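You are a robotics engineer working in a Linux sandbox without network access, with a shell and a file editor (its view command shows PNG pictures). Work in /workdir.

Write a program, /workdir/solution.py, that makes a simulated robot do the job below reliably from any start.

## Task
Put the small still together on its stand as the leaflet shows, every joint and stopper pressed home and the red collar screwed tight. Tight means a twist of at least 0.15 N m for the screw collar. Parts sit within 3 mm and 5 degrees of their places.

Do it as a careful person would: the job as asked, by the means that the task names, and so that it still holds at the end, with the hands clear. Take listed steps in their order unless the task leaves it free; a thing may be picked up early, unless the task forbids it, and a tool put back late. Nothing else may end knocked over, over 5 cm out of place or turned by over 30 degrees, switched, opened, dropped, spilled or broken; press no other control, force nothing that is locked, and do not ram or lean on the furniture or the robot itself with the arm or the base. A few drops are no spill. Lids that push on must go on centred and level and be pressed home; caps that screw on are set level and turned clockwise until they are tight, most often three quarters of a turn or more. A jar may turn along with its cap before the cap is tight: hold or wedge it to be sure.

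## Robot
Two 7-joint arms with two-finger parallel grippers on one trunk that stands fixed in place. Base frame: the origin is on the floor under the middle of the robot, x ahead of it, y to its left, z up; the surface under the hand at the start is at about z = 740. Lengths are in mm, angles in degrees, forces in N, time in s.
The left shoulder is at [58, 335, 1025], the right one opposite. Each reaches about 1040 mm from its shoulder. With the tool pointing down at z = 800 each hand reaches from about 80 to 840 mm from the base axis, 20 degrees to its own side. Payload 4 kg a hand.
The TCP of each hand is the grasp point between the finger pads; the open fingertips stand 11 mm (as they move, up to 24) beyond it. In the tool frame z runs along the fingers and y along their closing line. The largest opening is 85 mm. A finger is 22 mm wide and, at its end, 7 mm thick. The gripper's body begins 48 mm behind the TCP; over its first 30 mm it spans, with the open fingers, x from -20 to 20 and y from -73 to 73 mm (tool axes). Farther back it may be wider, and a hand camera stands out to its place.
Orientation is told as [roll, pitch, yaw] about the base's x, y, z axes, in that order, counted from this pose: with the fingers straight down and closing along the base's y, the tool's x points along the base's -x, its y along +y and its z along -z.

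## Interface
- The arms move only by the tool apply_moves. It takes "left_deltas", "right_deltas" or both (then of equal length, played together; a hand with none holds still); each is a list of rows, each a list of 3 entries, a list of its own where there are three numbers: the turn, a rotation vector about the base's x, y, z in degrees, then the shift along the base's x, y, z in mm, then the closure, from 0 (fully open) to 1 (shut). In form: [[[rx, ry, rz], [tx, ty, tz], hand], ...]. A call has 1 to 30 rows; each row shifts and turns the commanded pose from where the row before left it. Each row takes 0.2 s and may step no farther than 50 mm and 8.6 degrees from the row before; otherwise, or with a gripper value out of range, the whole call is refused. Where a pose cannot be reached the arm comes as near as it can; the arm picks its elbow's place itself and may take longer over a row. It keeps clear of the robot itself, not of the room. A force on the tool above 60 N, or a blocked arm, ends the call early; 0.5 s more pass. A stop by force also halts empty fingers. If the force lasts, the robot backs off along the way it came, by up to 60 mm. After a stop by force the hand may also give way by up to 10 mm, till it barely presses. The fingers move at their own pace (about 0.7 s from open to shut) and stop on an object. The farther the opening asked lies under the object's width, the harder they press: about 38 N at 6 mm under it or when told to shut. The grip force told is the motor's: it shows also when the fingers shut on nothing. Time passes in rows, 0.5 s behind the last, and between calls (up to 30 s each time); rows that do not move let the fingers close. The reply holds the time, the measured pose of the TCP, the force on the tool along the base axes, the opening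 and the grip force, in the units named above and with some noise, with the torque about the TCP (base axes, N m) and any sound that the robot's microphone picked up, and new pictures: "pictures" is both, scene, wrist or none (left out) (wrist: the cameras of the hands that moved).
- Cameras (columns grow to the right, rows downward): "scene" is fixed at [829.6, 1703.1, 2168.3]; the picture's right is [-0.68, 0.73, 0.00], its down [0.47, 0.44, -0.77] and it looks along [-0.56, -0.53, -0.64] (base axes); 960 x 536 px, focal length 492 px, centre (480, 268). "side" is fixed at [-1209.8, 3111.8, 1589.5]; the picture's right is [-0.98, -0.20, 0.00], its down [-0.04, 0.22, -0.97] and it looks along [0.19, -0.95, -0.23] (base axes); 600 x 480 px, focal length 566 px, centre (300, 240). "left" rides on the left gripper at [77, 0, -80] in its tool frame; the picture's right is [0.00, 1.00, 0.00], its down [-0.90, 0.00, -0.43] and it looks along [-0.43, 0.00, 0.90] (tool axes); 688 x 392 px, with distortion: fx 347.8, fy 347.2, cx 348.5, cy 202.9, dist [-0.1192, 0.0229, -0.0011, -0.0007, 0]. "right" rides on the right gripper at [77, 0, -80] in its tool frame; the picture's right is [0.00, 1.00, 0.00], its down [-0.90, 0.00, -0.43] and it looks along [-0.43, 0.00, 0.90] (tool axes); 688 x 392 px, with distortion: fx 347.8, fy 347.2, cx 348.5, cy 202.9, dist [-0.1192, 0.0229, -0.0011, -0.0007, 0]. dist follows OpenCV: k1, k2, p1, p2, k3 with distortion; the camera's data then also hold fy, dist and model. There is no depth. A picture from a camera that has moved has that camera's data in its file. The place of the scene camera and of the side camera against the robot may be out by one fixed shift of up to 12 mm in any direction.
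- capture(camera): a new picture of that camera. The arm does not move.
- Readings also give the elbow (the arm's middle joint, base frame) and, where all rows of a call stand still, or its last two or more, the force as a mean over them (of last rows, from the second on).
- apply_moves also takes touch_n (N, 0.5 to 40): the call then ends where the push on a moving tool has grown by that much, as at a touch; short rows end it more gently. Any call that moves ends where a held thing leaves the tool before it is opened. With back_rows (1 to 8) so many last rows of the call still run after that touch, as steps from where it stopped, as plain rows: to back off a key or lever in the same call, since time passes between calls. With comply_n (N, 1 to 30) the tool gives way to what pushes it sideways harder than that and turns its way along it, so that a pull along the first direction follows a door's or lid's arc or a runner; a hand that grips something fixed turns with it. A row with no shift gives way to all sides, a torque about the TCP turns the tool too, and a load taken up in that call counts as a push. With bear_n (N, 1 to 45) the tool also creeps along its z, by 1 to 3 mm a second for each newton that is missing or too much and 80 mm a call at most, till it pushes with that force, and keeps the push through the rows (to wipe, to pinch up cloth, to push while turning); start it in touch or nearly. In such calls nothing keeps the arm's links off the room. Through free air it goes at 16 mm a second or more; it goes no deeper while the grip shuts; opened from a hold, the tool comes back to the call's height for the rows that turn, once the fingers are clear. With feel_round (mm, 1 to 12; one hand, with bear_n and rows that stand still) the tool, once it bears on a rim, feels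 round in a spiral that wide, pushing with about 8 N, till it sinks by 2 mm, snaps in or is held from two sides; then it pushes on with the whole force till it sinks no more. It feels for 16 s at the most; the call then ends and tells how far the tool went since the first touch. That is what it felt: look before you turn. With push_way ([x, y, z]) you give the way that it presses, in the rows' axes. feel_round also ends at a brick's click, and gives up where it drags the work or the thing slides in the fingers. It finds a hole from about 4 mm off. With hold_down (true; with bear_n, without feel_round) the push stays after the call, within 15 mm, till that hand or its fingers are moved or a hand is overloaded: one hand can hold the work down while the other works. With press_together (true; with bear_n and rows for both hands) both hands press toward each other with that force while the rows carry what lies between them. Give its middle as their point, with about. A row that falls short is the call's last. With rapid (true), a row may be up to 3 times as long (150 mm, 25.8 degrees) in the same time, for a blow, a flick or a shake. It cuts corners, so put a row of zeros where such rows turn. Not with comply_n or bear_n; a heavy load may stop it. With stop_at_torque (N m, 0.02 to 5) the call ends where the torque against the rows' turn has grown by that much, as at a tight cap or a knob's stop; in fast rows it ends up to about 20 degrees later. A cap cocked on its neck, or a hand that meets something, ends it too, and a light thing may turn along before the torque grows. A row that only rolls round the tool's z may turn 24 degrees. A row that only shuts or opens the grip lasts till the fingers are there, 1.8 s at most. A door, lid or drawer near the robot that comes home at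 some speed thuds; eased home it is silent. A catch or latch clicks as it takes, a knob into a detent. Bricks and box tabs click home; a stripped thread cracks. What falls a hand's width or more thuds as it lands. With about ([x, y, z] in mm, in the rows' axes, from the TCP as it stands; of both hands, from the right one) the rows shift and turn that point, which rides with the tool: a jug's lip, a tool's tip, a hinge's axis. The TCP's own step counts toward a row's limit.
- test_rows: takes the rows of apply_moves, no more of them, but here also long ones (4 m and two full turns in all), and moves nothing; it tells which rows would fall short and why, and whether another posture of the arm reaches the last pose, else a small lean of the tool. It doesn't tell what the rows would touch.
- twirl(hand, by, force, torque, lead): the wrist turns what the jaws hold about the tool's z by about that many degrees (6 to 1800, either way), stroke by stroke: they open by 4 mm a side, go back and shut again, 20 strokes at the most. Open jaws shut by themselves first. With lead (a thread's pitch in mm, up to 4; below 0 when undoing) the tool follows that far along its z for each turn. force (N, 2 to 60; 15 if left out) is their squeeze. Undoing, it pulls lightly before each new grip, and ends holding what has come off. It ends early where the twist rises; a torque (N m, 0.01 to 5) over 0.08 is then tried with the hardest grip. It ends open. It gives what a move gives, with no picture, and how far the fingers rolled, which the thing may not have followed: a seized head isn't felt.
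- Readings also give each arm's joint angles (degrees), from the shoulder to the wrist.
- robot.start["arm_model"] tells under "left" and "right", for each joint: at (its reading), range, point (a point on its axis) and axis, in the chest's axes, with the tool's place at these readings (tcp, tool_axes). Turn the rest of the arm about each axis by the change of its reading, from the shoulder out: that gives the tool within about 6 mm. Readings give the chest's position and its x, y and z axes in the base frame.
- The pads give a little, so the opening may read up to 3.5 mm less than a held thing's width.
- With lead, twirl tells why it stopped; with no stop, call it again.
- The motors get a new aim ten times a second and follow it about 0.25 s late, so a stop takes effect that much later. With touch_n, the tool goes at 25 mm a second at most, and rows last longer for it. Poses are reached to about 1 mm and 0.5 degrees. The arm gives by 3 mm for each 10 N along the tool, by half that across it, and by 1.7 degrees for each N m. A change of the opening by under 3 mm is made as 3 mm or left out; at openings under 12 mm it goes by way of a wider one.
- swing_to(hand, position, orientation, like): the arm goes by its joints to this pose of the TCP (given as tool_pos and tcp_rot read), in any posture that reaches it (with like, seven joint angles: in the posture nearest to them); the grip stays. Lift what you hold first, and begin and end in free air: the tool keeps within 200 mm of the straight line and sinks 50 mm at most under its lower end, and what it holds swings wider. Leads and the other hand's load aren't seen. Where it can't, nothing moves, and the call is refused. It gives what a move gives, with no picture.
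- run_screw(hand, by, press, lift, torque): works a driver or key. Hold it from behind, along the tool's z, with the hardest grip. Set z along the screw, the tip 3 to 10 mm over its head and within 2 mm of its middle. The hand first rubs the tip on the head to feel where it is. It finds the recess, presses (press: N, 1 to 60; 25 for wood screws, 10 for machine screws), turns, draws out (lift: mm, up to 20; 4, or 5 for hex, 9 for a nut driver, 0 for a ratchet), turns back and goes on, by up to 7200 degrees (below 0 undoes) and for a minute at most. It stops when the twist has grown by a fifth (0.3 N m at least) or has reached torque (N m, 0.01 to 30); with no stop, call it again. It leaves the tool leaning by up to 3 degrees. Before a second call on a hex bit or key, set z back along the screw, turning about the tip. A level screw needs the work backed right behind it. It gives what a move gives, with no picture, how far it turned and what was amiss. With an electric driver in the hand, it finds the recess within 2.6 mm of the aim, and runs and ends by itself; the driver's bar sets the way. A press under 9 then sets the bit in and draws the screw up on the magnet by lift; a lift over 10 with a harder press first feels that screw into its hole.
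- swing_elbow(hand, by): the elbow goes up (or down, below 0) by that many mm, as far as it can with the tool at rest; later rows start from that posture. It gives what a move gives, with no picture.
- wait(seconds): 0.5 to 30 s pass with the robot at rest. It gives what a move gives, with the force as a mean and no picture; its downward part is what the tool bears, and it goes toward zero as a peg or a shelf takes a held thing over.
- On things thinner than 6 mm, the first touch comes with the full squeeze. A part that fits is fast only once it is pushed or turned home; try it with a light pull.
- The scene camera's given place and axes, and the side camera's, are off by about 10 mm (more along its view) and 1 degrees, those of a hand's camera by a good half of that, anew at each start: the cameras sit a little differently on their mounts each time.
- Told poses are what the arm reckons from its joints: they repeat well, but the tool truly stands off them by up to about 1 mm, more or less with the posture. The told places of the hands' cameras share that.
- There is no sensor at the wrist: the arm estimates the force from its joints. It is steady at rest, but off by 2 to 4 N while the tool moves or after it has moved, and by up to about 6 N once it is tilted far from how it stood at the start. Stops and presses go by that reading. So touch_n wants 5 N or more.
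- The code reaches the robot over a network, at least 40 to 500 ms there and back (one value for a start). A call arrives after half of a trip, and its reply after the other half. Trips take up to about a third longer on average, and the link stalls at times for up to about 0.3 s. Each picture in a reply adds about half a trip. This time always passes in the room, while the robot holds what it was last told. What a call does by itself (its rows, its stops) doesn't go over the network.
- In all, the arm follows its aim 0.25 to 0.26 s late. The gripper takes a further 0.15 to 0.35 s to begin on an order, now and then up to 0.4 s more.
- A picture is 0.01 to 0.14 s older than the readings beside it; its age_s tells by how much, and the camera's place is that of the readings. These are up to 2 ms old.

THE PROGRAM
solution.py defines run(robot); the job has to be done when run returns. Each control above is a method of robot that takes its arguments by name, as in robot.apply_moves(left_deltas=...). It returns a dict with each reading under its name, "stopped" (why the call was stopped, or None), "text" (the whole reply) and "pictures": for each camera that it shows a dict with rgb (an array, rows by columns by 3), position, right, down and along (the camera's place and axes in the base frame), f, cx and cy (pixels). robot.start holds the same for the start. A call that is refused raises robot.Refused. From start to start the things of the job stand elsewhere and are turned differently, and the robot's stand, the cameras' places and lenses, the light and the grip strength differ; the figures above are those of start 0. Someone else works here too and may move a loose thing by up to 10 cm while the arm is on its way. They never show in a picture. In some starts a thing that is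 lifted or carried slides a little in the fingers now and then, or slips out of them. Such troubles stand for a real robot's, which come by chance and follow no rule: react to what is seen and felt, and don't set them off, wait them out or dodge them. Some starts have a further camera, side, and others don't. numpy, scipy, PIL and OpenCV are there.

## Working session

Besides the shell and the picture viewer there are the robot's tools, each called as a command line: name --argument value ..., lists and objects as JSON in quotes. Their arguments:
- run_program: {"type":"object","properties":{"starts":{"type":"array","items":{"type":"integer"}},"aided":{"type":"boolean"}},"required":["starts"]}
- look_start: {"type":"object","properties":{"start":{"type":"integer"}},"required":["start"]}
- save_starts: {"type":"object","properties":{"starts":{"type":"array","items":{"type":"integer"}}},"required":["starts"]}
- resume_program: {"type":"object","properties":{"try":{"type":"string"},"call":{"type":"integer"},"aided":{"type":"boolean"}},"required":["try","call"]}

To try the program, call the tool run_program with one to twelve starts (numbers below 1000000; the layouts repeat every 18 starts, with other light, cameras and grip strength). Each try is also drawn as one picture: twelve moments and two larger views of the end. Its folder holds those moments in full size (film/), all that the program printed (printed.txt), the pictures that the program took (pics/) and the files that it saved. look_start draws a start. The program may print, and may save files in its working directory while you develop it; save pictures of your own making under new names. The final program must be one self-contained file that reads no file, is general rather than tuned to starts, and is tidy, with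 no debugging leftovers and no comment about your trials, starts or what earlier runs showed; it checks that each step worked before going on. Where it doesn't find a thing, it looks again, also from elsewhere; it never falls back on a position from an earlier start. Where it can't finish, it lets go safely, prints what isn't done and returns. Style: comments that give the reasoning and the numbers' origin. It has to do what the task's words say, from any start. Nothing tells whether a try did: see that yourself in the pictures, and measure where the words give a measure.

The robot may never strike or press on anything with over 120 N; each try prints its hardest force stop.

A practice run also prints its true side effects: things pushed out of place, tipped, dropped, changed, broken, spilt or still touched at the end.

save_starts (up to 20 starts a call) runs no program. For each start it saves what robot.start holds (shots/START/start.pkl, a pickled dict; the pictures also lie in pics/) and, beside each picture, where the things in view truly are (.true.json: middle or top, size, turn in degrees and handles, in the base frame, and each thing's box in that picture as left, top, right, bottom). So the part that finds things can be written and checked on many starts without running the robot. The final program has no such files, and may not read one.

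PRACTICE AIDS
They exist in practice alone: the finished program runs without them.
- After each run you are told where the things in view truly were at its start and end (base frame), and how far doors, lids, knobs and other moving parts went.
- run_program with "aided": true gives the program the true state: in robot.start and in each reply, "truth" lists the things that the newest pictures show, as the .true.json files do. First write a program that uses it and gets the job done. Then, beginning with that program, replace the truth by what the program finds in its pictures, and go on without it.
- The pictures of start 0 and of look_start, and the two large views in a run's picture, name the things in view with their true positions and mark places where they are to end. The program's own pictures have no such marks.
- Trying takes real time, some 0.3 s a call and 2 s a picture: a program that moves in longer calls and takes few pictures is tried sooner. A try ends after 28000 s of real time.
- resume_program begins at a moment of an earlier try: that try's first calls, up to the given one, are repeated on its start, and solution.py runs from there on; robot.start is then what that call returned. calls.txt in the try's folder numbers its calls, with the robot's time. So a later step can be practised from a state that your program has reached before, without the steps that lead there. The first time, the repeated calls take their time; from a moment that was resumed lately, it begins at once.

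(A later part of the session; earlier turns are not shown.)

```bash
cd /workdir && cat src/f_motion.py && cat src/g_plan.py
```

```text
# ---------------------------------------------------------------- moving

class Trouble(Exception):
    """A step didn't work out; the text says how."""


class NoWay(Trouble):
    """No free way was found; the arm stands in free air."""


def hand_balls(*gaps):
    """The hand at these openings as balls (x, y, z, radius) in the tool frame; the fingertips' corners are sharp."""
    balls = []
    for gap, s in itertools.product(gaps, (1, -1)):
        tip, y = fingertip(gap), gap / 2
        balls += [(x, s * (y + 3.75), tip - z, 3.75) for x in (-7.3, 0, 7.3) for z in (3.75, 11, 18, 26, 34)]
        balls += [(x, s * (y + out), tip - 0.3, 0.3) for x in (-10.7, 0, 10.7) for out in (0.3, 6.8)]
        balls += [(x, s * (y + 9.5), tip - z, 4.5) for x in (-4, 4) for z in (10, 18, 26, 34)]
        balls += [(x, s * (y + out), tip - z, 9) for x in (-11, 0, 11) for out, z in ((9.2, 46), (23, 52))]
        balls += [(x, s * (y + 20 + (85 - gap) * k), tip - z, 12) for x in (-8, 8) for k, z in ((0.1, 68), (0.2, 88))]
    balls += [(x, y, -76, 11) for x in (-9, 9) for y in (-18, 0, 18)]
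    balls += [(0, 0, -z, r) for z, r in ((108, 42), (135, 42), (170, 42), (210, 44), (250, 48))]
    # The camera on its stalk, and the housing that stands out behind it.
    balls += [(80, -10, -95, 20), (80, 10, -95, 20), (53, 0, -110, 13), *((52, y, -150, 24) for y in (-28, 0, 28))]
    return np.array(balls)


def part_balls(name):
    """A part as a row of balls inside each of its pieces and small ones round both rims of it."""
    balls = []
    for r in PARTS[name].rods:
        length, R = np.linalg.norm(r.b - r.a), frame(r.b - r.a, [0.8, 0.6, 0.01])
        size, around = min(max(r.ra, r.rb), length / 2), level(np.linspace(0, 360, 3 + int(r.rb / 2.5), endpoint=False)) @ R.T
        balls += [(*p, size) for p in np.linspace(r.a + size * R[:, 2], r.b - size * R[:, 2], int(np.ceil(length / 15)))]
        balls += [(*p, 1.0) for p in (*(r.a + (r.ra - 1) * around), *(r.b + (r.rb - 1) * around))]
    return np.array(balls)


def room_for(balls, T, solids, far=40.0):
    """The least distance to the solids of the balls, carried by each of the poses."""
    T, best = np.asarray(T), [[]]
    for some in np.array_split(T.reshape(-1, 4, 4), 1 + T.size * len(balls) // 1_000_000):
        best.append((solids.distance(carry(some, balls[:, :3]), far + 50) - balls[:, 3]).min(-1))
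    return np.minimum(np.concatenate(best), far).reshape(T.shape[:-2])


def between(T0, T1, share):
    """Poses at these shares of the straight way from T0 to T1."""
    share = np.asarray(share, float)[..., None]
    return pose(turn(share * turn_of(T1[:3, :3] @ T0[:3, :3].T)) @ T0[:3, :3], T0[:3, 3] + share * (T1[:3, 3] - T0[:3, 3]))


class Arm:
    """One arm with its hand and camera. All poses here are true ones: told poses plus the eye's shift."""
    SWIVELS = np.array([0, 20, -20, 45, -45, 70, -70.0])
    STIFFNESS = 1.6  # N for each mm that the aim lies beyond a touch, as measured on the bench

    def __init__(self, robot, side):
        self.robot, self.side, self.sign = robot, side, 1 if side == "left" else -1
        self.kin, self.eye, self.other = Kinematics(robot.start, side), Eye(), None
        self.closure, self.lag, self.random = 0.0, np.zeros(3), np.random.default_rng(0)
        self.holds, self.grip, self.width = None, None, 0.0  # a part's name, its pose in the tool, the gap on it
        self.claim = Solids()  # the room that its next moves need
        self.note(robot.start)

    def note(self, reply):
        self.told, self.q = told_pose(reply, self.side), np.array(reply[self.side + "_joint angles"], float)
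        self.gap, self.force = reply[self.side + "_finger_gap"], np.array(reply[self.side + "_wrist_force"])

    def call(self, control, **arguments):
        """Runs one of the robot's controls, and watches over what both hands hold."""
        try:
            reply = getattr(self.robot, control)(**arguments)
        except self.robot.Refused as refusal:
            raise NoWay(f"{control} was refused: {refusal}") from None
        self.note(reply)
        self.other.note(reply)
        stopped = reply["stopped"] or ""
        for arm in (self, self.other):
            if arm.holds and (arm.gap < arm.width - 5 or "left the tool" in stopped):
                name, arm.holds = arm.holds, None
                raise Trouble(f"the {name} slipped out of the fingers")
        if stopped and control != "twirl" and "as much as was asked" not in stopped:
            raise Trouble(f"the {self.side} arm was {stopped}")
        return reply

    @property
    def T(self):
        return shifted(self.told, self.eye.shift + self.lag)

    def view(self):
        view = View(self.robot.capture(camera=self.side)["pictures"][self.side], self.eye, self.gap)
        # The told places of tool and camera differ by one shift, which is averaged here.
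        self.lag += 0.3 * (view.told[:3, 3] - self.told[:3, 3] - self.lag)
        return view

    def rows(self, rows, **options):
        """Plays rows of a turn and a shift each; tells whether they ended at a touch."""
        rows = [[[float(v) for v in rotation], [float(v) for v in shift], float(self.closure)] for rotation, shift in rows]
        return bool(self.call("apply_moves", **{self.side + "_deltas": rows}, **options)["stopped"])

    def move(self, T, step=20.0, **options):
        """Goes straight to T through free air, in rows of at most that many mm."""
        rotation, shift = turn_of(T[:3, :3] @ self.T[:3, :3].T), T[:3, 3] - self.T[:3, 3]
        count = int(min(30, max(1, np.ceil(np.linalg.norm(shift) / step), np.ceil(np.linalg.norm(rotation) / 6))))
        return self.rows([(rotation / count, shift / count)] * count, **options)

    def settle(self, T):
        """Goes to T and makes up for what the arm falls short."""
        for _ in range(3):
            self.move(T, step=8)
            if np.linalg.norm(T[:3, 3] - self.T[:3, 3]) < 0.25:
                break

    def feel(self, by, step, force):
        """Shifts the tool till the push on it has grown by that force, and tells whether it did. After
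        such a touch the arm lets up."""
        count = int(np.ceil(np.linalg.norm(by) / step))
        return any(self.rows([(NONE, by / count)] * min(30, count - done), touch_n=force) for done in range(0, count, 30))

    def press(self, force, give, step=5.0):
        """From a touch, pushes down till that force is met or the tool has sunk by give, and lets up
        again. Tells whether the force was met."""
        top, pushed = self.T[2, 3], 0.0
        while self.force[2] < force and top - self.T[2, 3] < give and pushed < give + force:
            more = np.clip((force + 1 - self.force[2]) / self.STIFFNESS, 1, step)
            self.rows([(NONE, -more * Z), (NONE, NONE), (NONE, NONE)])
            pushed += more
        met = self.force[2] >= force
        self.rows([(NONE, (pushed - top + self.T[2, 3] - 0.5) / 3 * Z)] * 3)
        return met

    def set_gap(self, gap):
        self.closure = float(np.clip(1 - gap / OPEN, 0, 1))
        self.rows([(NONE, NONE)])

    def swing(self, q, T=None, piece=60):
        """Goes by the joints to q, in pieces short enough for swing_to to keep to that line."""
        q0, count = self.q, int(np.ceil(np.abs(q - self.q).max() / piece + 1e-6))
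        for i in range(1, count + 1):
            like = q0 + (q - q0) * i / count
            goal = shifted(T, -self.eye.shift - self.lag) if T is not None and i == count else self.kin.forward(like)[0]
            try:
                self.call("swing_to", hand=self.side, position=goal[:3, 3].tolist(), orientation=told_angles(goal), like=like.tolist())
            except NoWay:
                if piece < 20:
                    raise
                return self.swing(q, T, piece / 4)

    def solids(self, *without, q=None):
        """The arm as it stands, or as it would in the posture q."""
        T, joints, _ = self.kin.forward(self.q if q is None else q)
        T, joints = self.T if q is None else T, joints[[1, 3, 5]]
        links = [Solids.cylinder(a - 50 * unit(b - a), b + 50 * unit(b - a), 55) for a, b in zip(joints, joints[1:])]
        held = [PARTS[self.holds].solids.at(T @ self.grip)] if self.holds not in (None, *without) else []
        camera = Solids.union([Solids.box((35, -22, -118), (97, 22, -78)), Solids.box((30, -44, -170), (72, 44, -130))])
        return Solids.union([*links, hand_solids(self.gap).at(T), camera.at(T), *held])

    def sweep(self, q, way):
        """All that the arm takes up as it goes through these poses from the posture q."""
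        return Solids.union(self.solids(q=(q := self.kin.follow(q, T)[0])) for T in way)

    def balls(self):
        """The hand and what it holds."""
        if not self.holds:
            return hand_balls(self.gap)
        held = part_balls(self.holds)
        return np.concatenate([hand_balls(self.gap), np.c_[carry(self.grip, held[:, :3]), held[:, 3]]])

    def link_room(self, q, solids):
        """The least distance of upper arm and forearm to the solids, and of the hand to the arm's own foot."""
        T, points, _ = self.kin.forward(q)
        share = np.linspace(0.25, 1, 4)[:, None]
        links = np.concatenate([points[..., [i], :] + share * (points[..., [i + 2], :] - points[..., [i], :]) for i in (1, 3)], -2)
        foot = Solids.cylinder(self.kin.shoulder - 300 * Z, self.kin.shoulder + 80 * Z, 70)
        own = foot.distance(carry(T, [(0, 0, z) for z in (0, -100, -200, -300)])).min(-1) - 60
        return np.minimum(solids.distance(links, 160).min(-1) - 55, own)

    def rooms(self, q, solids):
        """For each posture, the distance to the solids of each ball and last of the links, up to 40 mm."""
        balls = self.balls()
        each = solids.distance(carry(self.kin.forward(q)[0], balls[:, :3]), 90) - balls[:, 3]
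        return np.minimum(np.concatenate([each, self.link_room(q, solids)[..., None] - 10], -1), 40)

    def room(self, q, solids):
        return self.rooms(q, solids).min(-1)

    def strain(self, T):
        """A quick guess at the cost that reach() would find for each pose."""
        swivel, flip = (a.ravel() for a in np.meshgrid(self.SWIVELS, (1, -1)))
        q, ok = self.kin.postures(T[..., None, :, :], swivel, flip)
        return np.where(ok & (self.kin.slack(q) > 9), np.abs(swivel) / 30 + self.awkward(q), np.inf).min(-1)

    def awkward(self, q):
        # Near a joint's end the arm would swing its elbow out by itself; a straight wrist spins.
        return np.maximum(0, 30 - self.kin.slack(q)) / 6 + np.maximum(0, 25 - np.abs(q[..., 5])) / 5

    def reach(self, ways, solids):
        """For each way (n x k poses, gone through by straight moves) the best posture at its first pose,
        and that posture's cost, which is infinite where there is none."""
        swivel, flip = (a.ravel() for a in np.meshgrid(self.SWIVELS, (1, -1)))
        q, ok = self.kin.postures(ways[:, :1], swivel, flip)
        way, kind = np.nonzero(ok)
        cost, now = np.abs(swivel[kind]) / 30, q[way, kind]
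        first = now = self.kin.follow(now, ways[way, 0])[0] if len(way) else now
        for k in range(ways.shape[1] if len(way) else 0):
            now, fine = self.kin.follow(now, ways[way, k])
            slack, room = self.kin.slack(now), self.link_room(now, solids)
            hard = self.awkward(now) + np.maximum(0, 70 - room) / 20
            cost = cost + np.where(fine & (slack > 9) & (room > 30), hard / ways.shape[1], np.inf)
        costs = np.full(ok.shape, np.inf)
        costs[way, kind], q[way, kind] = cost, first
        best = np.arange(len(q)), np.argmin(costs + np.abs(q - self.q).sum(-1) / 400, 1)
        return q[best], costs[best]

    def path(self, goal, solids):
        """Postures that lead to the goal by straight lines in the joints, clear of the solids."""
        ends = np.array([self.q, goal])
        spare = self.rooms(ends, solids) - 2

        def free(a, b):
            q = np.linspace(a, b, 2 + int(np.abs(b - a).max() / 1.5))
            # Each ball keeps 25 mm, but less near an end where it has less itself.
            away = np.maximum(0, np.abs(q[:, None] - ends).max(-1, keepdims=True) - 4)
            need = np.minimum(25, (spare + 0.8 * away).min(1))
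            return np.all(self.rooms(q[::6], solids) >= need[::6]) and np.all(self.rooms(q, solids) >= need)
        if free(*ends):
            return [goal]
        # A tree grows from either end, mostly toward postures with the hand raised, till the two meet.
        random, trees = self.random, [[(q, None)] for q in ends]
        for attempt in range(400):
            tree, other = trees[attempt % 2], trees[1 - attempt % 2]
            aim = ends[0] + random.uniform(-0.1, 1.1) * (ends[1] - ends[0]) + random.normal(0, 8 + attempt / 8, 7)
            aim = np.clip(aim - [0, random.uniform(0, 25), 0, 0, 0, 0, 0], self.kin.low + 10, self.kin.high - 10)
            near = min(tree, key=lambda node: np.linalg.norm(node[0] - aim))
            aim = near[0] + (aim - near[0]) * min(1, random.uniform(15, 70) / np.abs(aim - near[0]).max())
            if self.kin.slack(aim) > 5 and free(near[0], aim):
                tree.append((aim, near))
                meet = min(other, key=lambda node: np.linalg.norm(node[0] - aim))
                if free(aim, meet[0]):
                    break
        else:
            raise NoWay(f"no free way for the {self.side} arm")

        def trail(node):
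            return [node[0], *trail(node[1])] if node else []
        steps = trail(tree[-1])[::-1] + trail(meet)
        steps, short = steps if tree is trees[0] else steps[::-1], []
        while len(steps) > 1:
            steps = steps[next(i for i in range(len(steps) - 1, 0, -1) if i == 1 or free(steps[0], steps[i])):]
            short.append(steps[0])
        return short

    def back_off(self, solids):
        """Draws the hand back along its fingers till it is clear, as far as the arm reaches."""
        way = self.T @ pose(p=-np.outer(np.arange(20, 121, 10.0), Z))
        q, reached = self.kin.follow(np.tile(self.q, (len(way), 1)), way, 6)
        way = way[:max(1, np.cumprod(reached & (self.kin.slack(q) > 6)).sum())]
        self.move(way[np.argmax(room_for(self.balls(), way, solids, 28))], step=8)
        self.claim = Solids()

    def travel(self, q, T, solids):
        """Goes to the pose T in the posture q; where room is short there, it comes down from above."""
        over, reached = self.kin.follow(q, shifted(T, 35 * Z))
        roomier = reached and self.room(over, solids) - 5 > self.room(q, solids) < 25
        for step in self.path(over, solids) if roomier else self.path(q, solids)[:-1]:
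            self.swing(step)
        self.swing(q, T)


# ---------------------------------------------------------------- choosing grasps
# Costs have no unit: 1 is about as bad as a tool that leans by 60 degrees, or 8 mm less room than one would like.

BACK = 50.0  # how far a hand starts behind its grasp, and lifts a part before it carries it
HOVER = 14.0  # a part is lined up this far above the mouth that it goes into


@dataclass
class Grasps:
    """Tool poses in a part's frame, with the width held, the opening on the way there and a cost."""
    T: np.ndarray
    width: np.ndarray
    opening: np.ndarray
    cost: np.ndarray

    def __getitem__(self, which):
        return Grasps(self.T[which], self.width[which], self.opening[which], self.cost[which])

    def by_size(self):
        for width, opening in set(zip(self.width, self.opening)):
            yield width, opening, np.flatnonzero((self.width == width) & (self.opening == opening))


@dataclass
class Move:
    """A way to take a part from where it is to the pose goal."""
    arm: Arm
    grasp: Grasps
    goal: np.ndarray
    cost: float


def distinct(T):
    """The different ones among the poses, and which of these each pose is."""
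    keys = np.round(T[..., :3, :].reshape(-1, 12) + 0.003, 2) @ np.sqrt(np.arange(2.5, 14))
    _, first, which = np.unique(keys, return_index=True, return_inverse=True)
    return T.reshape(-1, 4, 4)[first], which.reshape(T.shape[:-2])


def across(length, width):
    """Grasps that close along y on a handle that runs up the z axis, and their costs. Each slants against
    the handle, which at some place crosses the pads' middle line at some depth behind their tips."""
    tip = fingertip(width)
    slant, place, depth, flip = (a.ravel() for a in np.meshgrid(
        np.radians(np.arange(0, 181, 15)), np.arange(length + 6, -7, -max(3.0, length / 9)), (1, 4, 8, 12, 17), (1, -1)))
    z = -np.stack([np.sin(slant), 0 * slant, np.cos(slant)], -1)
    G = distinct(pose(frame(z, np.cross(np.outer(flip, Y), z)), np.outer(place, Z) - (tip - depth)[:, None] * z))[0]
    x, _, behind = np.moveaxis(carry(inverse(G), np.outer(np.arange(0.25, length, 0.5), Z)) - tip * Z, -1, 0)
    touch = (np.abs(x) < 10.5) & (behind < -0.5) & (behind > -36)
    line = 0.5 * touch.sum(1)
    # A long line of touch in the pads' outer half holds best.
    off = np.hypot(*(np.sum(touch * v, 1) / (2 * line + 1e-9) for v in (x, behind + 11)))
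    return G[line > 3.9], (np.maximum(0, 16 - line) / 8 + off / 15)[line > 3.9]


def grasps(name, T):
    """All grasps of a part at T that come from above and close within 30 degrees of level."""
    shape, handles, found = PARTS[name], [], []
    for r in (shape.rods[k] for k in HANDLES[name]):
        up = T[2, :3] if angle_between(T[2, :3], r.b - r.a) % 172 > 8 else X
        handles.append((pose(frame(r.b - r.a, up), r.a) @ spin(np.arange(0, 360, 15.0)), np.linalg.norm(r.b - r.a),
                        r.ra + r.rb, 1.5 * (r.ra != r.rb or r.b[0] == 45)))
    if name in ENDS:
        low, high, radius = ENDS[name]
        up = unit(T[2, :3] * (1, 1, 0) + 1e-6 * X)
        handles.append((pose(frame(up, np.cross(Z, up)), (low + high) / 2 * Z - radius * up) @ spin(np.array([0, 180.0])),
                        2 * radius, high - low, 1.0))
    for frames, length, width, dislike in handles:
        G, cost = across(length, width)
        G = frames[:, None] @ G
        lever = np.linalg.norm(carry(G, [(0, 0, fingertip(width) - 11)])[..., 0, :] - shape.middle, axis=-1)
        roll, down = np.abs(T[2] @ G)[..., 1], -(T[2] @ G)[..., 2]
        able, cost = (roll < 0.53) & (down > -0.1), cost + dislike + lever / 80 + 2 * roll
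        # The fingers come 6 mm off either side, or where there is no room for that, 3 mm.
        found += [(G[able], np.full(able.sum(), width), np.full(able.sum(), width + spare), cost[able] + extra)
                  for spare, extra in ((12, 0.0), (6, 1.5))]
    return Grasps(*(np.concatenate(column) for column in zip(*found)))


def tilt_cost(tool_z):
    return (np.degrees(np.arccos(np.clip(-tool_z, -1, 1))) / 60) ** 2


def pick_way(T):
    """The tool's poses on the way to the grasp T and up from it."""
    return np.array([*(T @ pose(p=-back * Z) for back in (BACK, 30, 15, 6, 0)), *(shifted(T, up * Z) for up in (10, 25, BACK))])


def place_way(T, rise):
    """The tool's poses on the way down to T from that much higher, and back out from there."""
    return np.array([*(shifted(T, up * Z) for up in np.linspace(rise, 0, 6)), *(T @ pose(p=-back * Z) for back in (6, 15, 25))])


class Planner:
    """Finds out how a part can be moved among the other things."""

    def __init__(self, name, arms, bench, things, shunned):
        self.name, self.arms, self.bench, self.things, self.shunned = name, arms, bench, things, shunned

    def costs(self, grasps, places):
        """For each arm, grasp and pose of the part, what it costs to have the hand there."""
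        costs = np.full((len(self.arms), len(grasps.T), len(places)), np.inf)
        for width, opening, some in grasps.by_size():
            T, which = distinct(places @ grasps.T[some, None])
            balls, cost = hand_balls(width, opening), np.full((len(self.arms), len(T)), np.inf)
            able = np.flatnonzero(room_for(balls, T, self.bench, 5) > 1.0)
            room = room_for(balls, T[able], self.things, 12)
            able, room = able[room > 0.8], room[room > 0.8]
            # An arm that reaches over to the other side crowds the other arm.
            cost[:, able] = [arm.strain(T[able]) + np.maximum(0, -arm.sign * T[able, 1, 3]) / 250 for arm in self.arms]
            cost[:, able] += (12 - room) / 8 + tilt_cost(T[able, 2, 2])
            # A hand that lies nearly flat on the table leaves its body too little room.
            cost += 8 * ((T[:, 2, 2] > -0.45) & (T[:, 2, 3] < TABLE + 45))
            for bad in self.shunned:
                cost += 3 * (np.abs((T - bad) * (60, 60, 60, 1)).max((1, 2)) < 20)
            costs[:, some] = cost[:, which]
        return costs

    def batches(self, T, goals):
        """The grasps that the hand can make on the part itself, the most promising first, each batch
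        with the least that a move by one of them can cost."""
        every = grasps(self.name, T)
        ups = np.unique(np.round(goals[:, 2, :3], 2), axis=0)
        least = every.cost + tilt_cost(every.T[:, :3, 2] @ T[2, :3]) + tilt_cost(every.T[:, :3, 2] @ ups.T).min(1)
        for batch in np.split(np.argsort(least), 300 * 2 ** np.arange(8)):
            some = every[batch]
            able = np.zeros(len(batch), bool)
            for width, opening, i in some.by_size():
                i = i[room_for(hand_balls(width), T @ some.T[i], self.bench, 5) > 1.0]
                able[i] = room_for(hand_balls(width + 1.5, opening), some.T[i], PARTS[self.name].solids, 5) > 0
            if able.any():
                yield some[able], least[batch[0]]

    def guess(self, starts, goals, worst=9.0):
        """For each of several starts that differ by place and heading alone, about what a move from there costs."""
        best = np.full(len(starts), np.inf)
        for some, least in self.batches(starts[0], goals):
            if least + 1 > min(worst, np.median(best), best.min() + 2):
                break
            costs = some.cost + self.costs(some, goals).min(2)
            few = np.argsort(costs.min(0))[:200]
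            best = np.minimum(best, (costs[:, few, None] + self.costs(some[few], starts)).min((0, 1)))
        return best

    def move(self, T, goals, rise, dislike=0.0, worst=16.0):
        """The cheapest Move from T to one of the goals, coming down from rise above it, or None."""
        best = Move(None, None, None, worst)
        # The less a part is turned, the shorter is its way through the air.
        dislike = dislike + np.linalg.norm(turn_of(goals[:, :3, :3] @ T[:3, :3].T), axis=1) / 300
        for some, least in self.batches(T, goals):
            if least + 1 + np.min(dislike) > best.cost:
                break
            first = some.cost + self.costs(some, T[None])[..., 0]
            able = (first < best.cost).any(0)
            costs = first[:, able, None] + self.costs(some[able], goals) + dislike
            for _ in range(40):
                if costs.min(initial=np.inf) > best.cost:
                    break
                best = min(best, self.try_cheapest(costs, some[able], T, goals, rise), key=lambda move: move.cost)
        return best if best.arm else None

    def by_way_of(self, T, places, rise, dislike, goals, last_rise, worst):
        """The cheapest Move to one of these places from which another leads on to the goals, or None.
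        Its cost is that of both."""
        onward, sure = self.guess(places, goals), np.zeros(len(places), bool)
        for _ in range(8):
            move = self.move(T, places, rise, dislike + onward, worst)
            if not move:
                return None
            k = np.argmin(np.abs(places - move.goal).sum((1, 2)))
            if sure[k]:
                return move
            then = self.move(move.goal, goals, last_rise)
            sure[k], extra = True, then.cost - onward[k] if then else np.inf
            if extra < 1:
                return move
            # Places with the same heading are most likely as much worse than they seemed.
            alike = np.abs(places - move.goal)[:, :3, :3].max((1, 2)) < 0.01
            onward += np.where(alike & ~sure, min(extra, 6), 0)
            onward[k] += extra
        return None

    def try_cheapest(self, costs, some, T, goals, rise):
        """Goes through the whole ways of the cheapest entry in costs, and takes it out."""
        a, g, k = np.unravel_index(np.argmin(costs), costs.shape)
        move, grasp = Move(self.arms[a], some[g], goals[k], costs[a, g, k]), some.T[g]
        world = Solids.union([self.bench, self.things])
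        for at, way, empty, others in ((T, pick_way(T @ grasp), slice(5), T[None]),
                                       (goals[k], place_way(goals[k] @ grasp, rise), slice(6, None), goals)):
            clear = min(room_for(hand_balls(some.opening[g]), way[empty], Solids.union([world, PARTS[self.name].solids.at(at)])).min(),
                        room_for(hand_balls(some.width[g]), way, world).min()) > 0.5
            extra = max(0, move.arm.reach(way[None], world)[1][0] - move.arm.strain(at @ grasp)) if clear else np.inf
            move.cost += extra
            if extra > 0.5:
                # What is wrong with this pose is most likely wrong with those right beside it, too.
                apart = np.abs((others @ some.T[:, None] - at @ grasp) * (60, 60, 60, 1)).max((-1, -2))
                costs[a] += np.where(apart < (12 if clear else 2), extra, 0)
        costs[a, g, k] = np.inf
        return move
```

```bash
cd /workdir && cat src/h_bench.py src/a_head.py
```

```text
# ---------------------------------------------------------------- knowing what is where

AT_REST = doubt(3, 10, 10, 1.5)  # a part that rests as it usually does
ASKEW = doubt(10, 10, 10, 6)  # one that leans on something or lies on top of it
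UNMOVED = doubt(0.5, 1, 0.5, 0.5)
MAST = Solids.box((-160, -110, 0), (60, 110, 1700))


def room_round(stand):
    """The bench with the walls ahead and on the right and the next table on the left. The stand is bolted
    to the bench's middle; these distances from it are measured."""
    boxes = [((-800, -612, -700), (447, 602, 0)), ((-900, -900, -700), (700, -612, 1500)),
             ((447, -900, -700), (700, 900, 1500)), ((-900, 602, -700), (700, 1200, 60))]
    return Solids.union([*(Solids.box(stand + low, stand + high) for low, high in boxes), MAST])


def at_rest(name, T, table):
    """The usual rest that T is near to, at T's place and heading; or T itself if there is none."""
    middle = PARTS[name].middle
    for rest in usual_rests(name, table):
        if name not in BRANCHED:
            # A round part is rolled about its axis till the same side is up.
            rest = rest @ spin(heading(rest[2, :3]) - heading(T[2, :3]))
        off = angle_between(rest[2, :3], T[2, :3])
        if off < 4.5 and abs((carry(T, [middle]) - carry(rest, [middle]))[0, 2]) < 2.5:
            R = turn(off * unit(np.cross(T[:3, :3] @ rest[2, :3], Z))) @ T[:3, :3]
            return pose(R, np.append(carry(T, [middle])[0, :2], carry(rest, [middle])[0, 2]) - R @ middle)
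    return T


class Bench:
    """The two arms and what they know of the things before them."""

    def __init__(self, robot):
        self.arms = [Arm(robot, side) for side in SIDES]
        self.arms[0].other, self.arms[1].other = self.arms[::-1]
        self.places, self.fitted = {}, []
        # Till the stand is found, all that the parts, the leaflet or the wall might take up is avoided.
        self.room = Solids.union([Solids.box((200, -700, 0), (1100, 700, TABLE + 160)), MAST,
                                  Solids.box((880, -330, 0), (1100, 330, TABLE + 270)),
                                  Solids.box((-300, -900, 0), (1100, -550, 2000))])

    @property
    def table(self):
        return self.places["stand"][2, 3]

    def loose(self):
        """The parts that are known to lie about."""
        return [name for name in PARTS if name in self.places and name not in self.fitted]

    def missing(self):
        return PARTS.keys() - self.places.keys()

    def things(self, *without):
        return Solids.union(SHAPES[name].solids.at(T) for name, T in self.places.items() if name not in without)

    def world(self, arm, *without):
        """All that this arm has to keep clear of."""
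        return Solids.union([self.room, self.things(*without), arm.other.solids(), arm.other.claim])

    def screens(self, *without):
        """What may hide a thing's edges; a little smaller than it is, so that what rests on it shows."""
        things = Solids.union(SHAPES[name].opaque.at(T) for name, T in self.places.items() if name not in without)
        return Solids(things.T, things.half - 1.5, things.round)

    def view(self, arm):
        view, other = arm.view(), arm.other
        view.other_arm = other.solids(other.holds)
        return view

    def go(self, arm, way):
        """Brings an arm to the first of these poses, in a posture from which it can go through them all,
        and has the other arm make room for that."""
        way, other = np.reshape(way, (-1, 4, 4)), arm.other
        q, cost = arm.reach(way[None], Solids.union([self.room, self.things()]))
        if not np.isfinite(cost[0]):
            raise NoWay(f"the {arm.side} arm can't reach its place")
        arm.claim, other.claim = arm.sweep(q[0], way[[0, len(way) // 2, -1]]), Solids()
        if other.room(other.q, arm.claim) < 40:
            self.park(other)
        try:
            arm.travel(q[0], way[0], self.world(arm))
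        except NoWay:
            self.park(other)
            arm.travel(q[0], way[0], self.world(arm))

    def park(self, arm):
        """Takes an arm out of the way, high up on its own side."""
        spots = np.array([(340, 370, 1100), (200, 440, 1130), (520, 430, 1200), (120, 470, 1300)]) * (1, arm.sign, 1)
        T = pose(turn(np.outer(np.arange(0, 360, 45.0), Z))[:, None] @ turn([[0, 0, 0], [0, -30, 0], [0, -20, 0], [0, -70, 0]]) @ TOOL_DOWN, spots)
        T, world = T.reshape(-1, 4, 4), Solids.union([self.room, self.things(), arm.other.solids()])
        q, cost = arm.reach(T[:, None], world)
        cost += np.abs(q - arm.q).max(1) / 40 + np.arange(len(T)) % 4 / 2 + (40 - arm.room(q, world)) / 2
        cost += (40 - arm.room(q, arm.other.claim)) / 2
        if np.abs(q[np.argmin(cost)] - arm.q).max() > 10:
            arm.travel(q[np.argmin(cost)], T[np.argmin(cost)], world)

    def overlook(self, spots):
        """Pictures straight down on these spots from 410 mm, or from higher up where the still is in the way."""
        views = []
        for arm in self.arms:
            self.park(arm.other)
            for x, y in (spot for spot in spots if (spot[1] > 0) == (arm.sign > 0)):
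                high = [pose(frame(-Z, -Y), (x, y, TABLE + up)) @ inverse(arm.eye.mount) for up in (410, 480, 550)]
                for T in (T for T in high if room_for(arm.balls(), T, self.world(arm)) > 15):
                    with contextlib.suppress(NoWay):
                        self.go(arm, T)
                        views.append(self.view(arm))
                        break
        return views

    def survey(self):
        """Pictures of the whole bench; each spot shows in two or more."""
        return self.overlook([(x, side * y) for side in (1, -1)
                              for x, y in ((380, 130), (610, 130), (820, 150), (820, 370), (610, 370), (380, 370))])

    def volume(self, views, low=None, high=None):
        """Sorts the views' pixels by colour, leaving out those of the fixtures that have it themselves."""
        stand = self.places["stand"][:3, 3]
        for view in views:
            view.classify(Solids.box(stand + (-320, -603, -40), stand + (440, 600, -2)))
            for name in FIXTURES.keys() & self.places.keys():
                own = {"stand": ("white", "black"), "leaflet": COLOURS}.get(name, ("brown",))
                view.unknown[view.cover(FIXTURES[name].solids.at(self.places[name]))] |= sum(1 << COLOURS.index(c) for c in own)
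        return Volume(views, stand[:2] - (320, 605) if low is None else low, stand[:2] + (445, 605) if high is None else high)

    def get_to_know(self):
        """Finds out how the cameras sit and where the fixtures and the parts are."""
        fingers = []
        for arm in self.arms:
            self.park(arm)
            for gap in (OPEN, 50, 17, OPEN):
                arm.set_gap(gap)
                fingers.append(arm.view())
            rough_mount(fingers[-1])
        calibrate(fingers, [])
        views = self.survey()
        for view in views:
            view.classify(Solids.box((280, -500, TABLE - 40), (980, 500, TABLE - 2)))
        volume = Volume(views, (300, -400), (760, 400))
        for name, shape in FIXTURES.items():
            found = search(shape, volume, [pose(p=(0, 0, TABLE + 4.5 * (name == "leaflet")))], doubt(0.02, 5, 10, 3),
                           None, np.arange(-20, 21, 2.0))
            if not found:
                raise Trouble(f"the {name} wasn't found")
            self.places[name] = found[0][1]
            volume = self.volume(views)
        self.places = dict(zip(FIXTURES, calibrate(fingers + views, [(FIXTURES[name], self.places[name]) for name in FIXTURES])))
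        self.room = room_round(self.places["stand"][:3, 3])
        self.take_stock(views)

    def fits(self, name, views):
        """How well a part shows at its place, from 0 to 1. One that is there reaches 0.6 to 0.9."""
        return self.measure(name, self.places[name], views, UNMOVED)[1] if name in self.places else 0.0

    def take_stock(self, views):
        """Goes through pictures of the whole bench for the parts that are missing or have moved."""
        for name in self.loose():
            if self.fits(name, views) < 0.45:
                del self.places[name]
        sought, volume = [name for name in PARTS if name in self.missing()], self.volume(views)
        self.find(sought, volume, usual_rests, AT_REST)
        for name in sorted(sought, key=lambda name: -self.fits(name, views)):
            if self.fits(name, views) < 0.35:
                self.find_askew(name, volume)
            if 0 < self.fits(name, views) < 0.6:
                self.inspect(name)

    def find(self, names, volume, rests, sure):
        """Looks for these parts anew, wherever no other thing is known to be."""
        for name in names:
            self.places.pop(name, None)
        candidates = [(score, name, T) for name in names
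                      for score, T in search(PARTS[name], volume, rests(name, self.table), sure, self.screens()) if score > 0.15]
        for name, (score, T) in share_out(candidates, self.things("wide rack", "long rack")).items():
            self.places[name] = at_rest(name, T, self.table)

    def find_askew(self, name, volume):
        """Tries all odd rests of a part, and takes one that fits clearly better than the place it has."""
        T, score = self.places.get(name), self.fits(name, volume.views)
        self.find([name], volume, odd_rests, ASKEW)
        if T is not None and self.fits(name, volume.views) < score + 0.05:
            self.places[name] = T

    def inspect(self, name):
        """Looks closely for a part within 100 mm of where it was last seen, and checks its neighbours."""
        middle = carry(self.places[name], [PARTS[name].middle])[0]
        arm = self.arms[int(middle[1] < 0)]
        self.park(arm.other)
        views = self.look(arm, middle + 100 * level(np.arange(0, 360, 90.0)), 3, name, lowest=50)
        volume = self.volume(views, middle[:2] - 190, middle[:2] + 190)
        self.find([name], volume, usual_rests, AT_REST)
        if self.fits(name, views) < 0.55:
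            self.find_askew(name, volume)
        if self.fits(name, views) < 0.25:
            self.places.pop(name, None)

    def look(self, arm, points, count, *about, lowest=25):
        """Close pictures of these points on the things named in about, from well different sides."""
        points, views = np.asarray(points, float), []
        middle = (points.min(0) + points.max(0)) / 2
        size = np.linalg.norm(points - middle, axis=1).max()
        bearing, rise, far, roll = (a.ravel() for a in np.meshgrid(
            np.arange(0, 360, 15.0), (lowest, lowest + 15, lowest + 30), max(175, 2.3 * size) * np.array([1, 1.25, 1.55]), (0, 90, 180, 270.0)))
        out = np.cos(np.radians(rise))[:, None] * level(bearing) + np.sin(np.radians(rise))[:, None] * Z
        cameras = pose(frame(-out, np.cross(Z, out)), middle + far[:, None] * out) @ spin(roll)
        tools, world, arm.claim = cameras @ inverse(arm.eye.mount), self.world(arm), Solids()
        # Rays go to a ring round each point; white behind a point makes frosted glass hard to see.
        ends = (points[:, None] + 9 * level(np.arange(0, 360, 60.0))).reshape(-1, 3)
        eyes = cameras[:, None, :3, 3]
        hidden = Solids.union([self.things(*about), arm.other.solids(*about)]).cross(ends + 12 * unit(eyes - ends), eyes).mean(1)
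        white = Solids.union(FIXTURES[name].solids.at(self.places[name]) for name in ("stand", "leaflet"))
        cost = 8 * hidden + white.cross(ends, ends + 900 * unit(ends - eyes)).mean(1) + far / 60 + (rise - lowest) / 40
        # The hand stays off the table as far as it can, since a loose part may have been moved.
        room, height = room_for(arm.balls(), tools, world, 45), room_for(arm.balls(), tools, self.room, 100)
        cost += np.where(room > 22, arm.strain(tools) + (45 - room) / 20 + (100 - height) / 30, np.inf)
        while len(views) < count and np.isfinite(cost.min()):
            near = np.linalg.norm(tools[:, :3, 3] - arm.T[:3, 3], axis=1) / 500
            best = np.argsort(cost + near)[:min(12, np.isfinite(cost).sum())]
            q, strain = arm.reach(tools[best, None], world)
            cost[best] += np.maximum(0, strain - arm.strain(tools[best]))
            k = np.argmin((cost + near)[best] + np.abs(q - arm.q).max(1) / 150)
            if cost[best[k]] < cost.min() + 1.5:
                with contextlib.suppress(NoWay):
                    arm.travel(q[k], tools[best[k]], Solids.union([self.room, self.things(), arm.other.solids()]))
                    views.append(self.view(arm))
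                    # The next line of sight should cross this one at 60 to 120 degrees.
                    cost += np.maximum(0, np.abs(out @ out[best[k]]) - 0.5) * 14
                cost[best[k]] = np.inf
        return views

    def measure(self, name, T, views, sure, tries=np.eye(4)[None]):
        """The pose near T that fits the views best and how well it does, from 0 to 1. tries are other
        poses to start from, in the thing's own frame."""
        return best_fit(SHAPES[name], T, views, sure, self.screens(name), tries)
"""Builds the small still of the leaflet on its stand.

Lengths are in mm, forces in N, angles in degrees. A pose is a 4 x 4 matrix in the base frame.
"""
import contextlib
import itertools
from dataclasses import dataclass, replace

import cv2
import numpy as np
from scipy.linalg import block_diag
from scipy.spatial.transform import Rotation

X, Y, Z = np.eye(3)
NONE = np.zeros(3)
SIDES = ("left", "right")


# ---------------------------------------------------------------- poses

def unit(v):
    v = np.asarray(v, float)
    return v / np.maximum(np.linalg.norm(v, axis=-1, keepdims=True), 1e-12)


def turn(rotvec):
    """Rotation matrices of rotation vectors."""
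    v = np.asarray(rotvec, float)
    return Rotation.from_rotvec(v.reshape(-1, 3), degrees=True).as_matrix().reshape(v.shape + (3,))


def turn_of(R):
    """Rotation vectors of rotation matrices."""
    R = np.asarray(R, float)
    return Rotation.from_matrix(R.reshape(-1, 3, 3)).as_rotvec(degrees=True).reshape(R.shape[:-1])


def pose(R=np.eye(3), p=(0.0, 0.0, 0.0)):
    R, p = np.asarray(R, float), np.asarray(p, float)
    T = np.zeros(np.broadcast_shapes(R.shape[:-2], p.shape[:-1]) + (4, 4))
    T[..., :3, :3], T[..., :3, 3], T[..., 3, 3] = R, p, 1.0
    return T


def spin(angle, axis=Z):
    return pose(turn(np.multiply.outer(angle, axis)))


def shifted(T, by):
    return pose(p=by) @ T


def inverse(T):
    R = np.swapaxes(T[..., :3, :3], -1, -2)
    return pose(R, -np.einsum("...ij,...j->...i", R, T[..., :3, 3]))


def carry(T, points):
    """Points (n x 3) moved by one pose or by each of many."""
    return np.asarray(points, float) @ np.swapaxes(T[..., :3, :3], -1, -2) + T[..., None, :3, 3]


def frame(z, x):
    """The rotation whose z is along z and whose x is as near to x as can be."""
    z = unit(z)
    y = unit(np.cross(z, x))
    return np.stack(np.broadcast_arrays(np.cross(y, z), y, z), -1)


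def angle_between(a, b):
    return np.degrees(np.arccos(np.clip(np.sum(unit(a) * unit(b), -1), -1, 1)))


def wrap(angle):
    return (np.asarray(angle) + 180.0) % 360.0 - 180.0


def heading(v):
    return np.degrees(np.arctan2(v[..., 1], v[..., 0]))


def level(angle):
    """The level unit vector with that heading."""
    a = np.radians(angle)
    return np.stack([np.cos(a), np.sin(a), 0 * a], -1)
```

run_program --starts '[12,13,8,0]' --aided true

```text
start 12: the program ran to its end; ended at 949 s after 447 calls; force stops 0; side effects: st adaptor is still touched; picture: runs/010_start12/film.png
truly, at the start (base frame, mm): heating block middle [736.0, 47.0, 760.0], turned -170.0 degrees; boiling flask middle [626.0, 184.0, 781.0], turned 4.0 degrees; copper gauze roll middle [718.0, 314.0, 788.0], turned -82.0 degrees; lagging sleeve middle [371.0, 109.0, 772.0], turned -156.0 degrees; cork mat middle [674.0, -79.0, 744.0], turned 75.0 degrees; cooling block middle [431.0, -238.0, 759.0], turned -56.0 degrees; graduated receiver middle [890.0, -291.0, 774.0], turned -44.0 degrees; sealing bush middle [681.0, -340.0, 773.0], turned -91.0 degrees; stem thermometer middle [679.0, -440.0, 796.0], turned -91.0 degrees; fractionating column middle [390.0, 297.0, 755.0], turned -81.0 degrees; vent adaptor middle [368.0, -396.0, 751.0], turned -118.0 degrees; coil condenser middle [563.0, -488.0, 753.0], turned -85.0 degrees; drying tube middle [571.0, -222.0, 751.0], turned 106.0 degrees; vent plug middle [560.0, -347.0, 749.0], turned -63.0 degrees; still bridge middle [514.0, 426.0, 752.0], turned 68.0 degrees; screw collar middle [680.0, -390.0, 777.0], turned -91.0 degrees
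truly, at the end (base frame, mm): heating block middle [595.0, 22.0, 782.0], turned -170.0 degrees; boiling flask middle [595.0, 22.0, 817.0], turned 0.0 degrees; lagging sleeve middle [371.0, 109.0, 772.0], turned -156.0 degrees; cork mat middle [595.0, -98.0, 766.0], turned 72.0 degrees; cooling block middle [595.0, -98.0, 789.0], turned -51.0 degrees; graduated receiver middle [595.0, -96.0, 844.0], turned 143.0 degrees; sealing bush middle [681.0, -340.0, 773.0], turned -91.0 degrees; stem thermometer middle [679.0, -440.0, 796.0], turned -91.0 degrees; fractionating column middle [595.0, 22.0, 913.0], turned 99.0 degrees; vent adaptor middle [596.0, -118.0, 895.0], turned -89.0 degrees; coil condenser middle [563.0, -488.0, 753.0], turned -85.0 degrees; drying tube middle [571.0, -222.0, 751.0], turned 106.0 degrees; vent plug middle [560.0, -347.0, 749.0], turned -63.0 degrees; still bridge middle [514.0, 426.0, 752.0], turned 68.0 degrees; screw collar middle [680.0, -390.0, 777.0], turned -91.0 degrees; joint stopper middle [479.0, -119.0, 751.0], turned -92.0 degrees
ion.py", line 2046, in run
    try: _run(Spy(robot))
         ~~~~^^^^^^^^^^^^
  File "solution.py", line 1968, in run
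    job.do(step)
    ~~~~~~^^^^^^
  File "solution.py", line 1951, in do
    raise Trouble(f"the {step.name} couldn't be fitted")
<run_path>.Trouble: the adaptor couldn't be fitted

cpu 84 calls 447 fitted 7

start 13: the program ran to its end; ended at 1190 s after 516 calls; force stops 0; side effects: none; picture: runs/010_start13/film.png
truly, at the start (base frame, mm): heating block middle [746.0, 248.0, 760.0], turned -111.0 degrees; boiling flask middle [419.0, 6.0, 781.0], turned 52.0 degrees; copper gauze roll middle [655.0, 257.0, 788.0], turned -90.0 degrees; lagging sleeve middle [602.0, 408.0, 772.0], turned 143.0 degrees; cork mat middle [524.0, -432.0, 744.0], turned 90.0 degrees; cooling block middle [499.0, -549.0, 759.0], turned -51.0 degrees; graduated receiver middle [440.0, -288.0, 774.0], turned 107.0 degrees; sealing bush middle [625.0, -383.0, 773.0], turned -90.0 degrees; stem thermometer middle [625.0, -483.0, 796.0], turned -90.0 degrees; fractionating column middle [699.0, 14.0, 755.0], turned -136.0 degrees; vent adaptor middle [611.0, -573.0, 751.0], turned 6.0 degrees; coil condenser middle [609.0, -202.0, 794.0], turned -24.0 degrees; drying tube middle [756.0, -331.0, 751.0], turned 80.0 degrees; vent plug middle [642.0, -85.0, 749.0], turned 36.0 degrees; still bridge middle [483.0, 361.0, 752.0], turned 73.0 degrees; screw collar middle [625.0, -433.0, 777.0], turned -90.0 degrees
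truly, at the end (base frame, mm): heating block middle [545.0, -28.0, 782.0], turned -115.0 degrees; boiling flask middle [545.0, -28.0, 817.0], turned 47.0 degrees; copper gauze roll middle [544.0, -28.0, 910.0], turned -80.0 degrees; lagging sleeve middle [602.0, 408.0, 772.0], turned 143.0 degrees; cork mat middle [545.0, -147.0, 766.0], turned 85.0 degrees; cooling block middle [545.0, -148.0, 789.0], turned -49.0 degrees; graduated receiver middle [545.0, -148.0, 818.0], turned 101.0 degrees; stem thermometer middle [625.0, -483.0, 796.0], turned -90.0 degrees; fractionating column middle [545.0, -28.0, 913.0], turned 60.0 degrees; vent adaptor middle [562.0, -132.0, 867.0], turned 42.0 degrees; coil condenser middle [361.0, 40.0, 753.0], turned -150.0 degrees; drying tube middle [756.0, -331.0, 751.0], turned 80.0 degrees; still bridge middle [483.0, 361.0, 752.0], turned 73.0 degrees; wide glassware rack middle [660.0, -383.0, 753.0], turned -90.0 degrees; long glassware rack middle [655.0, 202.0, 753.0], turned -90.0 degrees; leaflet middle [864.0, -88.0, 873.0], turned -90.0 degrees
ion.py", line 2046, in run
    try: _run(Spy(robot))
         ~~~~^^^^^^^^^^^^
  File "solution.py", line 1968, in run
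    job.do(step)
    ~~~~~~^^^^^^
  File "solution.py", line 1951, in do
    raise Trouble(f"the {step.name} couldn't be fitted")
<run_path>.Trouble: the adaptor couldn't be fitted

cpu 296 calls 516 fitted 7

start 8: the program ran to its end; ended at 1112 s after 527 calls; force stops 0; side effects: st adaptor is still touched; picture: runs/010_start8/film.png
truly, at the start (base frame, mm): heating block middle [460.0, -107.0, 760.0], turned -153.0 degrees; boiling flask middle [732.0, 297.0, 781.0], turned -15.0 degrees; copper gauze roll middle [630.0, 375.0, 788.0], turned -89.0 degrees; lagging sleeve middle [499.0, 426.0, 772.0], turned -96.0 degrees; cork mat middle [405.0, -276.0, 744.0], turned -23.0 degrees; cooling block middle [823.0, -440.0, 759.0], turned -80.0 degrees; graduated receiver middle [672.0, -451.0, 774.0], turned -113.0 degrees; sealing bush middle [602.0, -277.0, 773.0], turned -90.0 degrees; stem thermometer middle [602.0, -377.0, 796.0], turned -90.0 degrees; fractionating column middle [803.0, 355.0, 755.0], turned -92.0 degrees; vent adaptor middle [510.0, -448.0, 751.0], turned -107.0 degrees; coil condenser middle [555.0, -197.0, 794.0], turned 80.0 degrees; drying tube middle [625.0, -91.0, 751.0], turned -115.0 degrees; vent plug middle [402.0, -297.0, 757.0], turned 79.0 degrees; still bridge middle [455.0, 137.0, 752.0], turned -120.0 degrees; screw collar middle [602.0, -327.0, 777.0], turned -90.0 degrees
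truly, at the end (base frame, mm): heating block middle [545.0, 72.0, 782.0], turned -102.0 degrees; boiling flask middle [545.0, 72.0, 817.0], turned -15.0 degrees; copper gauze roll middle [544.0, 72.0, 910.0], turned -79.0 degrees; lagging sleeve middle [499.0, 426.0, 772.0], turned -96.0 degrees; cork mat middle [545.0, -48.0, 766.0], turned -31.0 degrees; cooling block middle [545.0, -48.0, 789.0], turned -75.0 degrees; graduated receiver middle [545.0, -48.0, 818.0], turned -117.0 degrees; sealing bush middle [602.0, -277.0, 773.0], turned -90.0 degrees; stem thermometer middle [602.0, -377.0, 796.0], turned -90.0 degrees; fractionating column middle [545.0, 72.0, 913.0], turned 90.0 degrees; vent adaptor middle [524.0, -39.0, 894.0], turned 174.0 degrees; coil condenser middle [555.0, -197.0, 794.0], turned 80.0 degrees; drying tube middle [625.0, -91.0, 751.0], turned -115.0 degrees; still bridge middle [458.0, 222.0, 752.0], turned -119.0 degrees; screw collar middle [602.0, -327.0, 777.0], turned -90.0 degrees; joint stopper middle [722.0, -73.0, 751.0], turned 35.0 degrees
ion.py", line 2046, in run
    try: _run(Spy(robot))
         ~~~~^^^^^^^^^^^^
  File "solution.py", line 1968, in run
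    job.do(step)
    ~~~~~~^^^^^^
  File "solution.py", line 1951, in do
    raise Trouble(f"the {step.name} couldn't be fitted")
<run_path>.Trouble: the adaptor couldn't be fitted

cpu 91 calls 527 fitted 7

start 0: the program ran to its end; ended at 2794 s after 1561 calls; force stops 6, the hardest at 67 N; side effects: st bridge is still touched; st cap is still touched; picture: runs/010_start0/film.png
truly, at the start (base frame, mm): heating block middle [490.0, 261.0, 760.0], turned -61.0 degrees; boiling flask middle [394.0, 89.0, 781.0], turned -167.0 degrees; copper gauze roll middle [655.0, 357.0, 788.0], turned -90.0 degrees; lagging sleeve middle [445.0, 388.0, 772.0], turned -128.0 degrees; cork mat middle [464.0, -322.0, 744.0], turned 90.0 degrees; cooling block middle [649.0, 62.0, 759.0], turned -50.0 degrees; graduated receiver middle [448.0, -227.0, 774.0], turned -18.0 degrees; sealing bush middle [637.0, -264.0, 773.0], turned -95.0 degrees; stem thermometer middle [629.0, -363.0, 796.0], turned -95.0 degrees; fractionating column middle [607.0, 213.0, 755.0], turned -85.0 degrees; vent adaptor middle [498.0, -10.0, 770.0], turned 8.0 degrees; coil condenser middle [524.0, -450.0, 753.0], turned -36.0 degrees; drying tube middle [757.0, -388.0, 751.0], turned -37.0 degrees; vent plug middle [694.0, -84.0, 749.0], turned -67.0 degrees; still bridge middle [756.0, 270.0, 752.0], turned 11.0 degrees; screw collar middle [633.0, -314.0, 777.0], turned -95.0 degrees
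truly, at the end (base frame, mm): heating block middle [545.0, 72.0, 782.0], turned -58.0 degrees; boiling flask middle [855.0, -142.0, 906.0], turned -29.0 degrees; copper gauze roll middle [802.0, -146.0, 982.0], turned 49.0 degrees; lagging sleeve middle [810.0, -146.0, 971.0], turned -29.0 degrees; cork mat middle [545.0, -47.0, 766.0], turned 91.0 degrees; cooling block middle [545.0, -48.0, 789.0], turned -41.0 degrees; graduated receiver middle [545.0, -48.0, 818.0], turned 6.0 degrees; stem thermometer middle [627.0, -361.0, 796.0], turned -85.0 degrees; fractionating column middle [802.0, -146.0, 985.0], turned -155.0 degrees; vent adaptor middle [555.0, -68.0, 861.0], turned -64.0 degrees; coil condenser middle [552.0, -46.0, 926.0], turned -66.0 degrees; drying tube middle [566.0, -89.0, 907.0], turned -67.0 degrees; still bridge middle [784.0, -102.0, 1080.0], turned 57.0 degrees; screw collar middle [727.0, -150.0, 1098.0], turned 20.0 degrees; joint stopper middle [805.0, -56.0, 1117.0], turned -70.0 degrees; leaflet middle [915.0, 11.0, 879.0], turned -90.0 degrees
tion.py", line 2046, in run
    try: _run(Spy(robot))
         ~~~~^^^^^^^^^^^^
  File "solution.py", line 1968, in run
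    job.do(step)
    ~~~~~~^^^^^^
  File "solution.py", line 1951, in do
    raise Trouble(f"the {step.name} couldn't be fitted")
<run_path>.Trouble: the collar couldn't be fitted

cpu 207 calls 1561 fitted 15
```

```bash
cd /workdir && grep -n "adaptor" runs/010_start12/say.txt | head -3 && awk '/adaptor (left|right)/{f=1} f' runs/010_start12/say.txt | cut -c1-220 | head -70
```

```text
74:313 adaptor left False 7.89 [594.6 -97.7 830.8] tilts 45.00 45.00 @651
81:352 adaptor right True 0.88 [594.6 -97.7 830.8] tilts 0.00 0.00 @756
99:447 !! the adaptor doesn't go onto its seat @949
313 adaptor left False 7.89 [594.6 -97.7 830.8] tilts 45.00 45.00 @651
321  seen 0.55 [[-1.8 0.4 -0.6]] err[-2.7 1.3 0.4] t90
323  seen 0.54 [[0 0 -0.7]] err[-2.7 1.3 0.4] t90
325  grip 24.50 24.60 [-1 -0.7 -0.4]
343  mouth 0.71 [-0.1 -0.5 0.2] 0.08
343  held 0.45 [0.3 0.5 -1.5 0.7 -0.2 -1.5] 0.57 [2.1 1.5 -2.4 0.7 0.4 -0.8] err[0.5 -1.2 2 ] t0
350  low 9.69 [-0.6 -3.3 0.9]
352 adaptor right True 0.88 [594.6 -97.7 830.8] tilts 0.00 0.00 @756
361  seen 0.38 [[0 1.3 0.7]] err[-0.1 0.2 -4.6] t3
363  seen 0.36 [[0.3 -0.2 0.7]] err[0.2 0 -3.9] t3
365  grip 24.50 24.60 [-1.5 -1 1.1]
380  mouth 0.29 [-1 3.2 -1.2] 0.03
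380  held 0.19 [-0.1 0 -0.5 -0.2 0 -0.3] 0.32 [-1.3 0.3 -1.1 -0.2 -0.9 5.8] err[-0.1 -0.8 -5 ] t1
387  low 11.48 [-1.3 -3.5 1.2]
392  low 11.28 [-0.9 -2.6 2.4]
397  low 11.98 [-0.9 -1.9 0.8]
402  low 11.78 [-1.3 -2.4 2.4]
407  low 11.38 [-2.5 -3.8 3.2]
418  mouth 0.21 [1.4 0.2 -0.7] 0.04
418  held 0.42 [-0.3 0.1 0.2 -0.1 0.1 -0.7] 0.44 [-1 0.5 0.1 -0.4 -0.5 -1.2] err[0 -0.2 1.2] t2
425  low 9.74 [-1.9 -1.7 1.3]
430  low 9.64 [-2.7 -3 1.1]
435  low 9.74 [-1.9 -1.5 1 ]
440  low 9.74 [-1.2 -2.4 1.9]
445  low 9.64 [-1.3 -1.2 1.6]
447 !! the adaptor doesn't go onto its seat @949
447 !! the adaptor can't be brought to its place @949
447 !! the adaptor can't be brought to its place @949
447 !! the adaptor can't be brought to its place @949
447 !! the adaptor can't be brought to its place @949
447 !! the adaptor can't be brought to its place @949
447 !! the adaptor can't be brought to its place @949
447 Traceback (most recent call last): File "solution.py", line 2046, in run try: _run(Spy(robot)) ~~~~^^^^^^^^^^^^ File "solution.py", line 1968, in run job.do(step) ~~~~~~^^^^^^ File "solution.py", line 1951, in do rai
```

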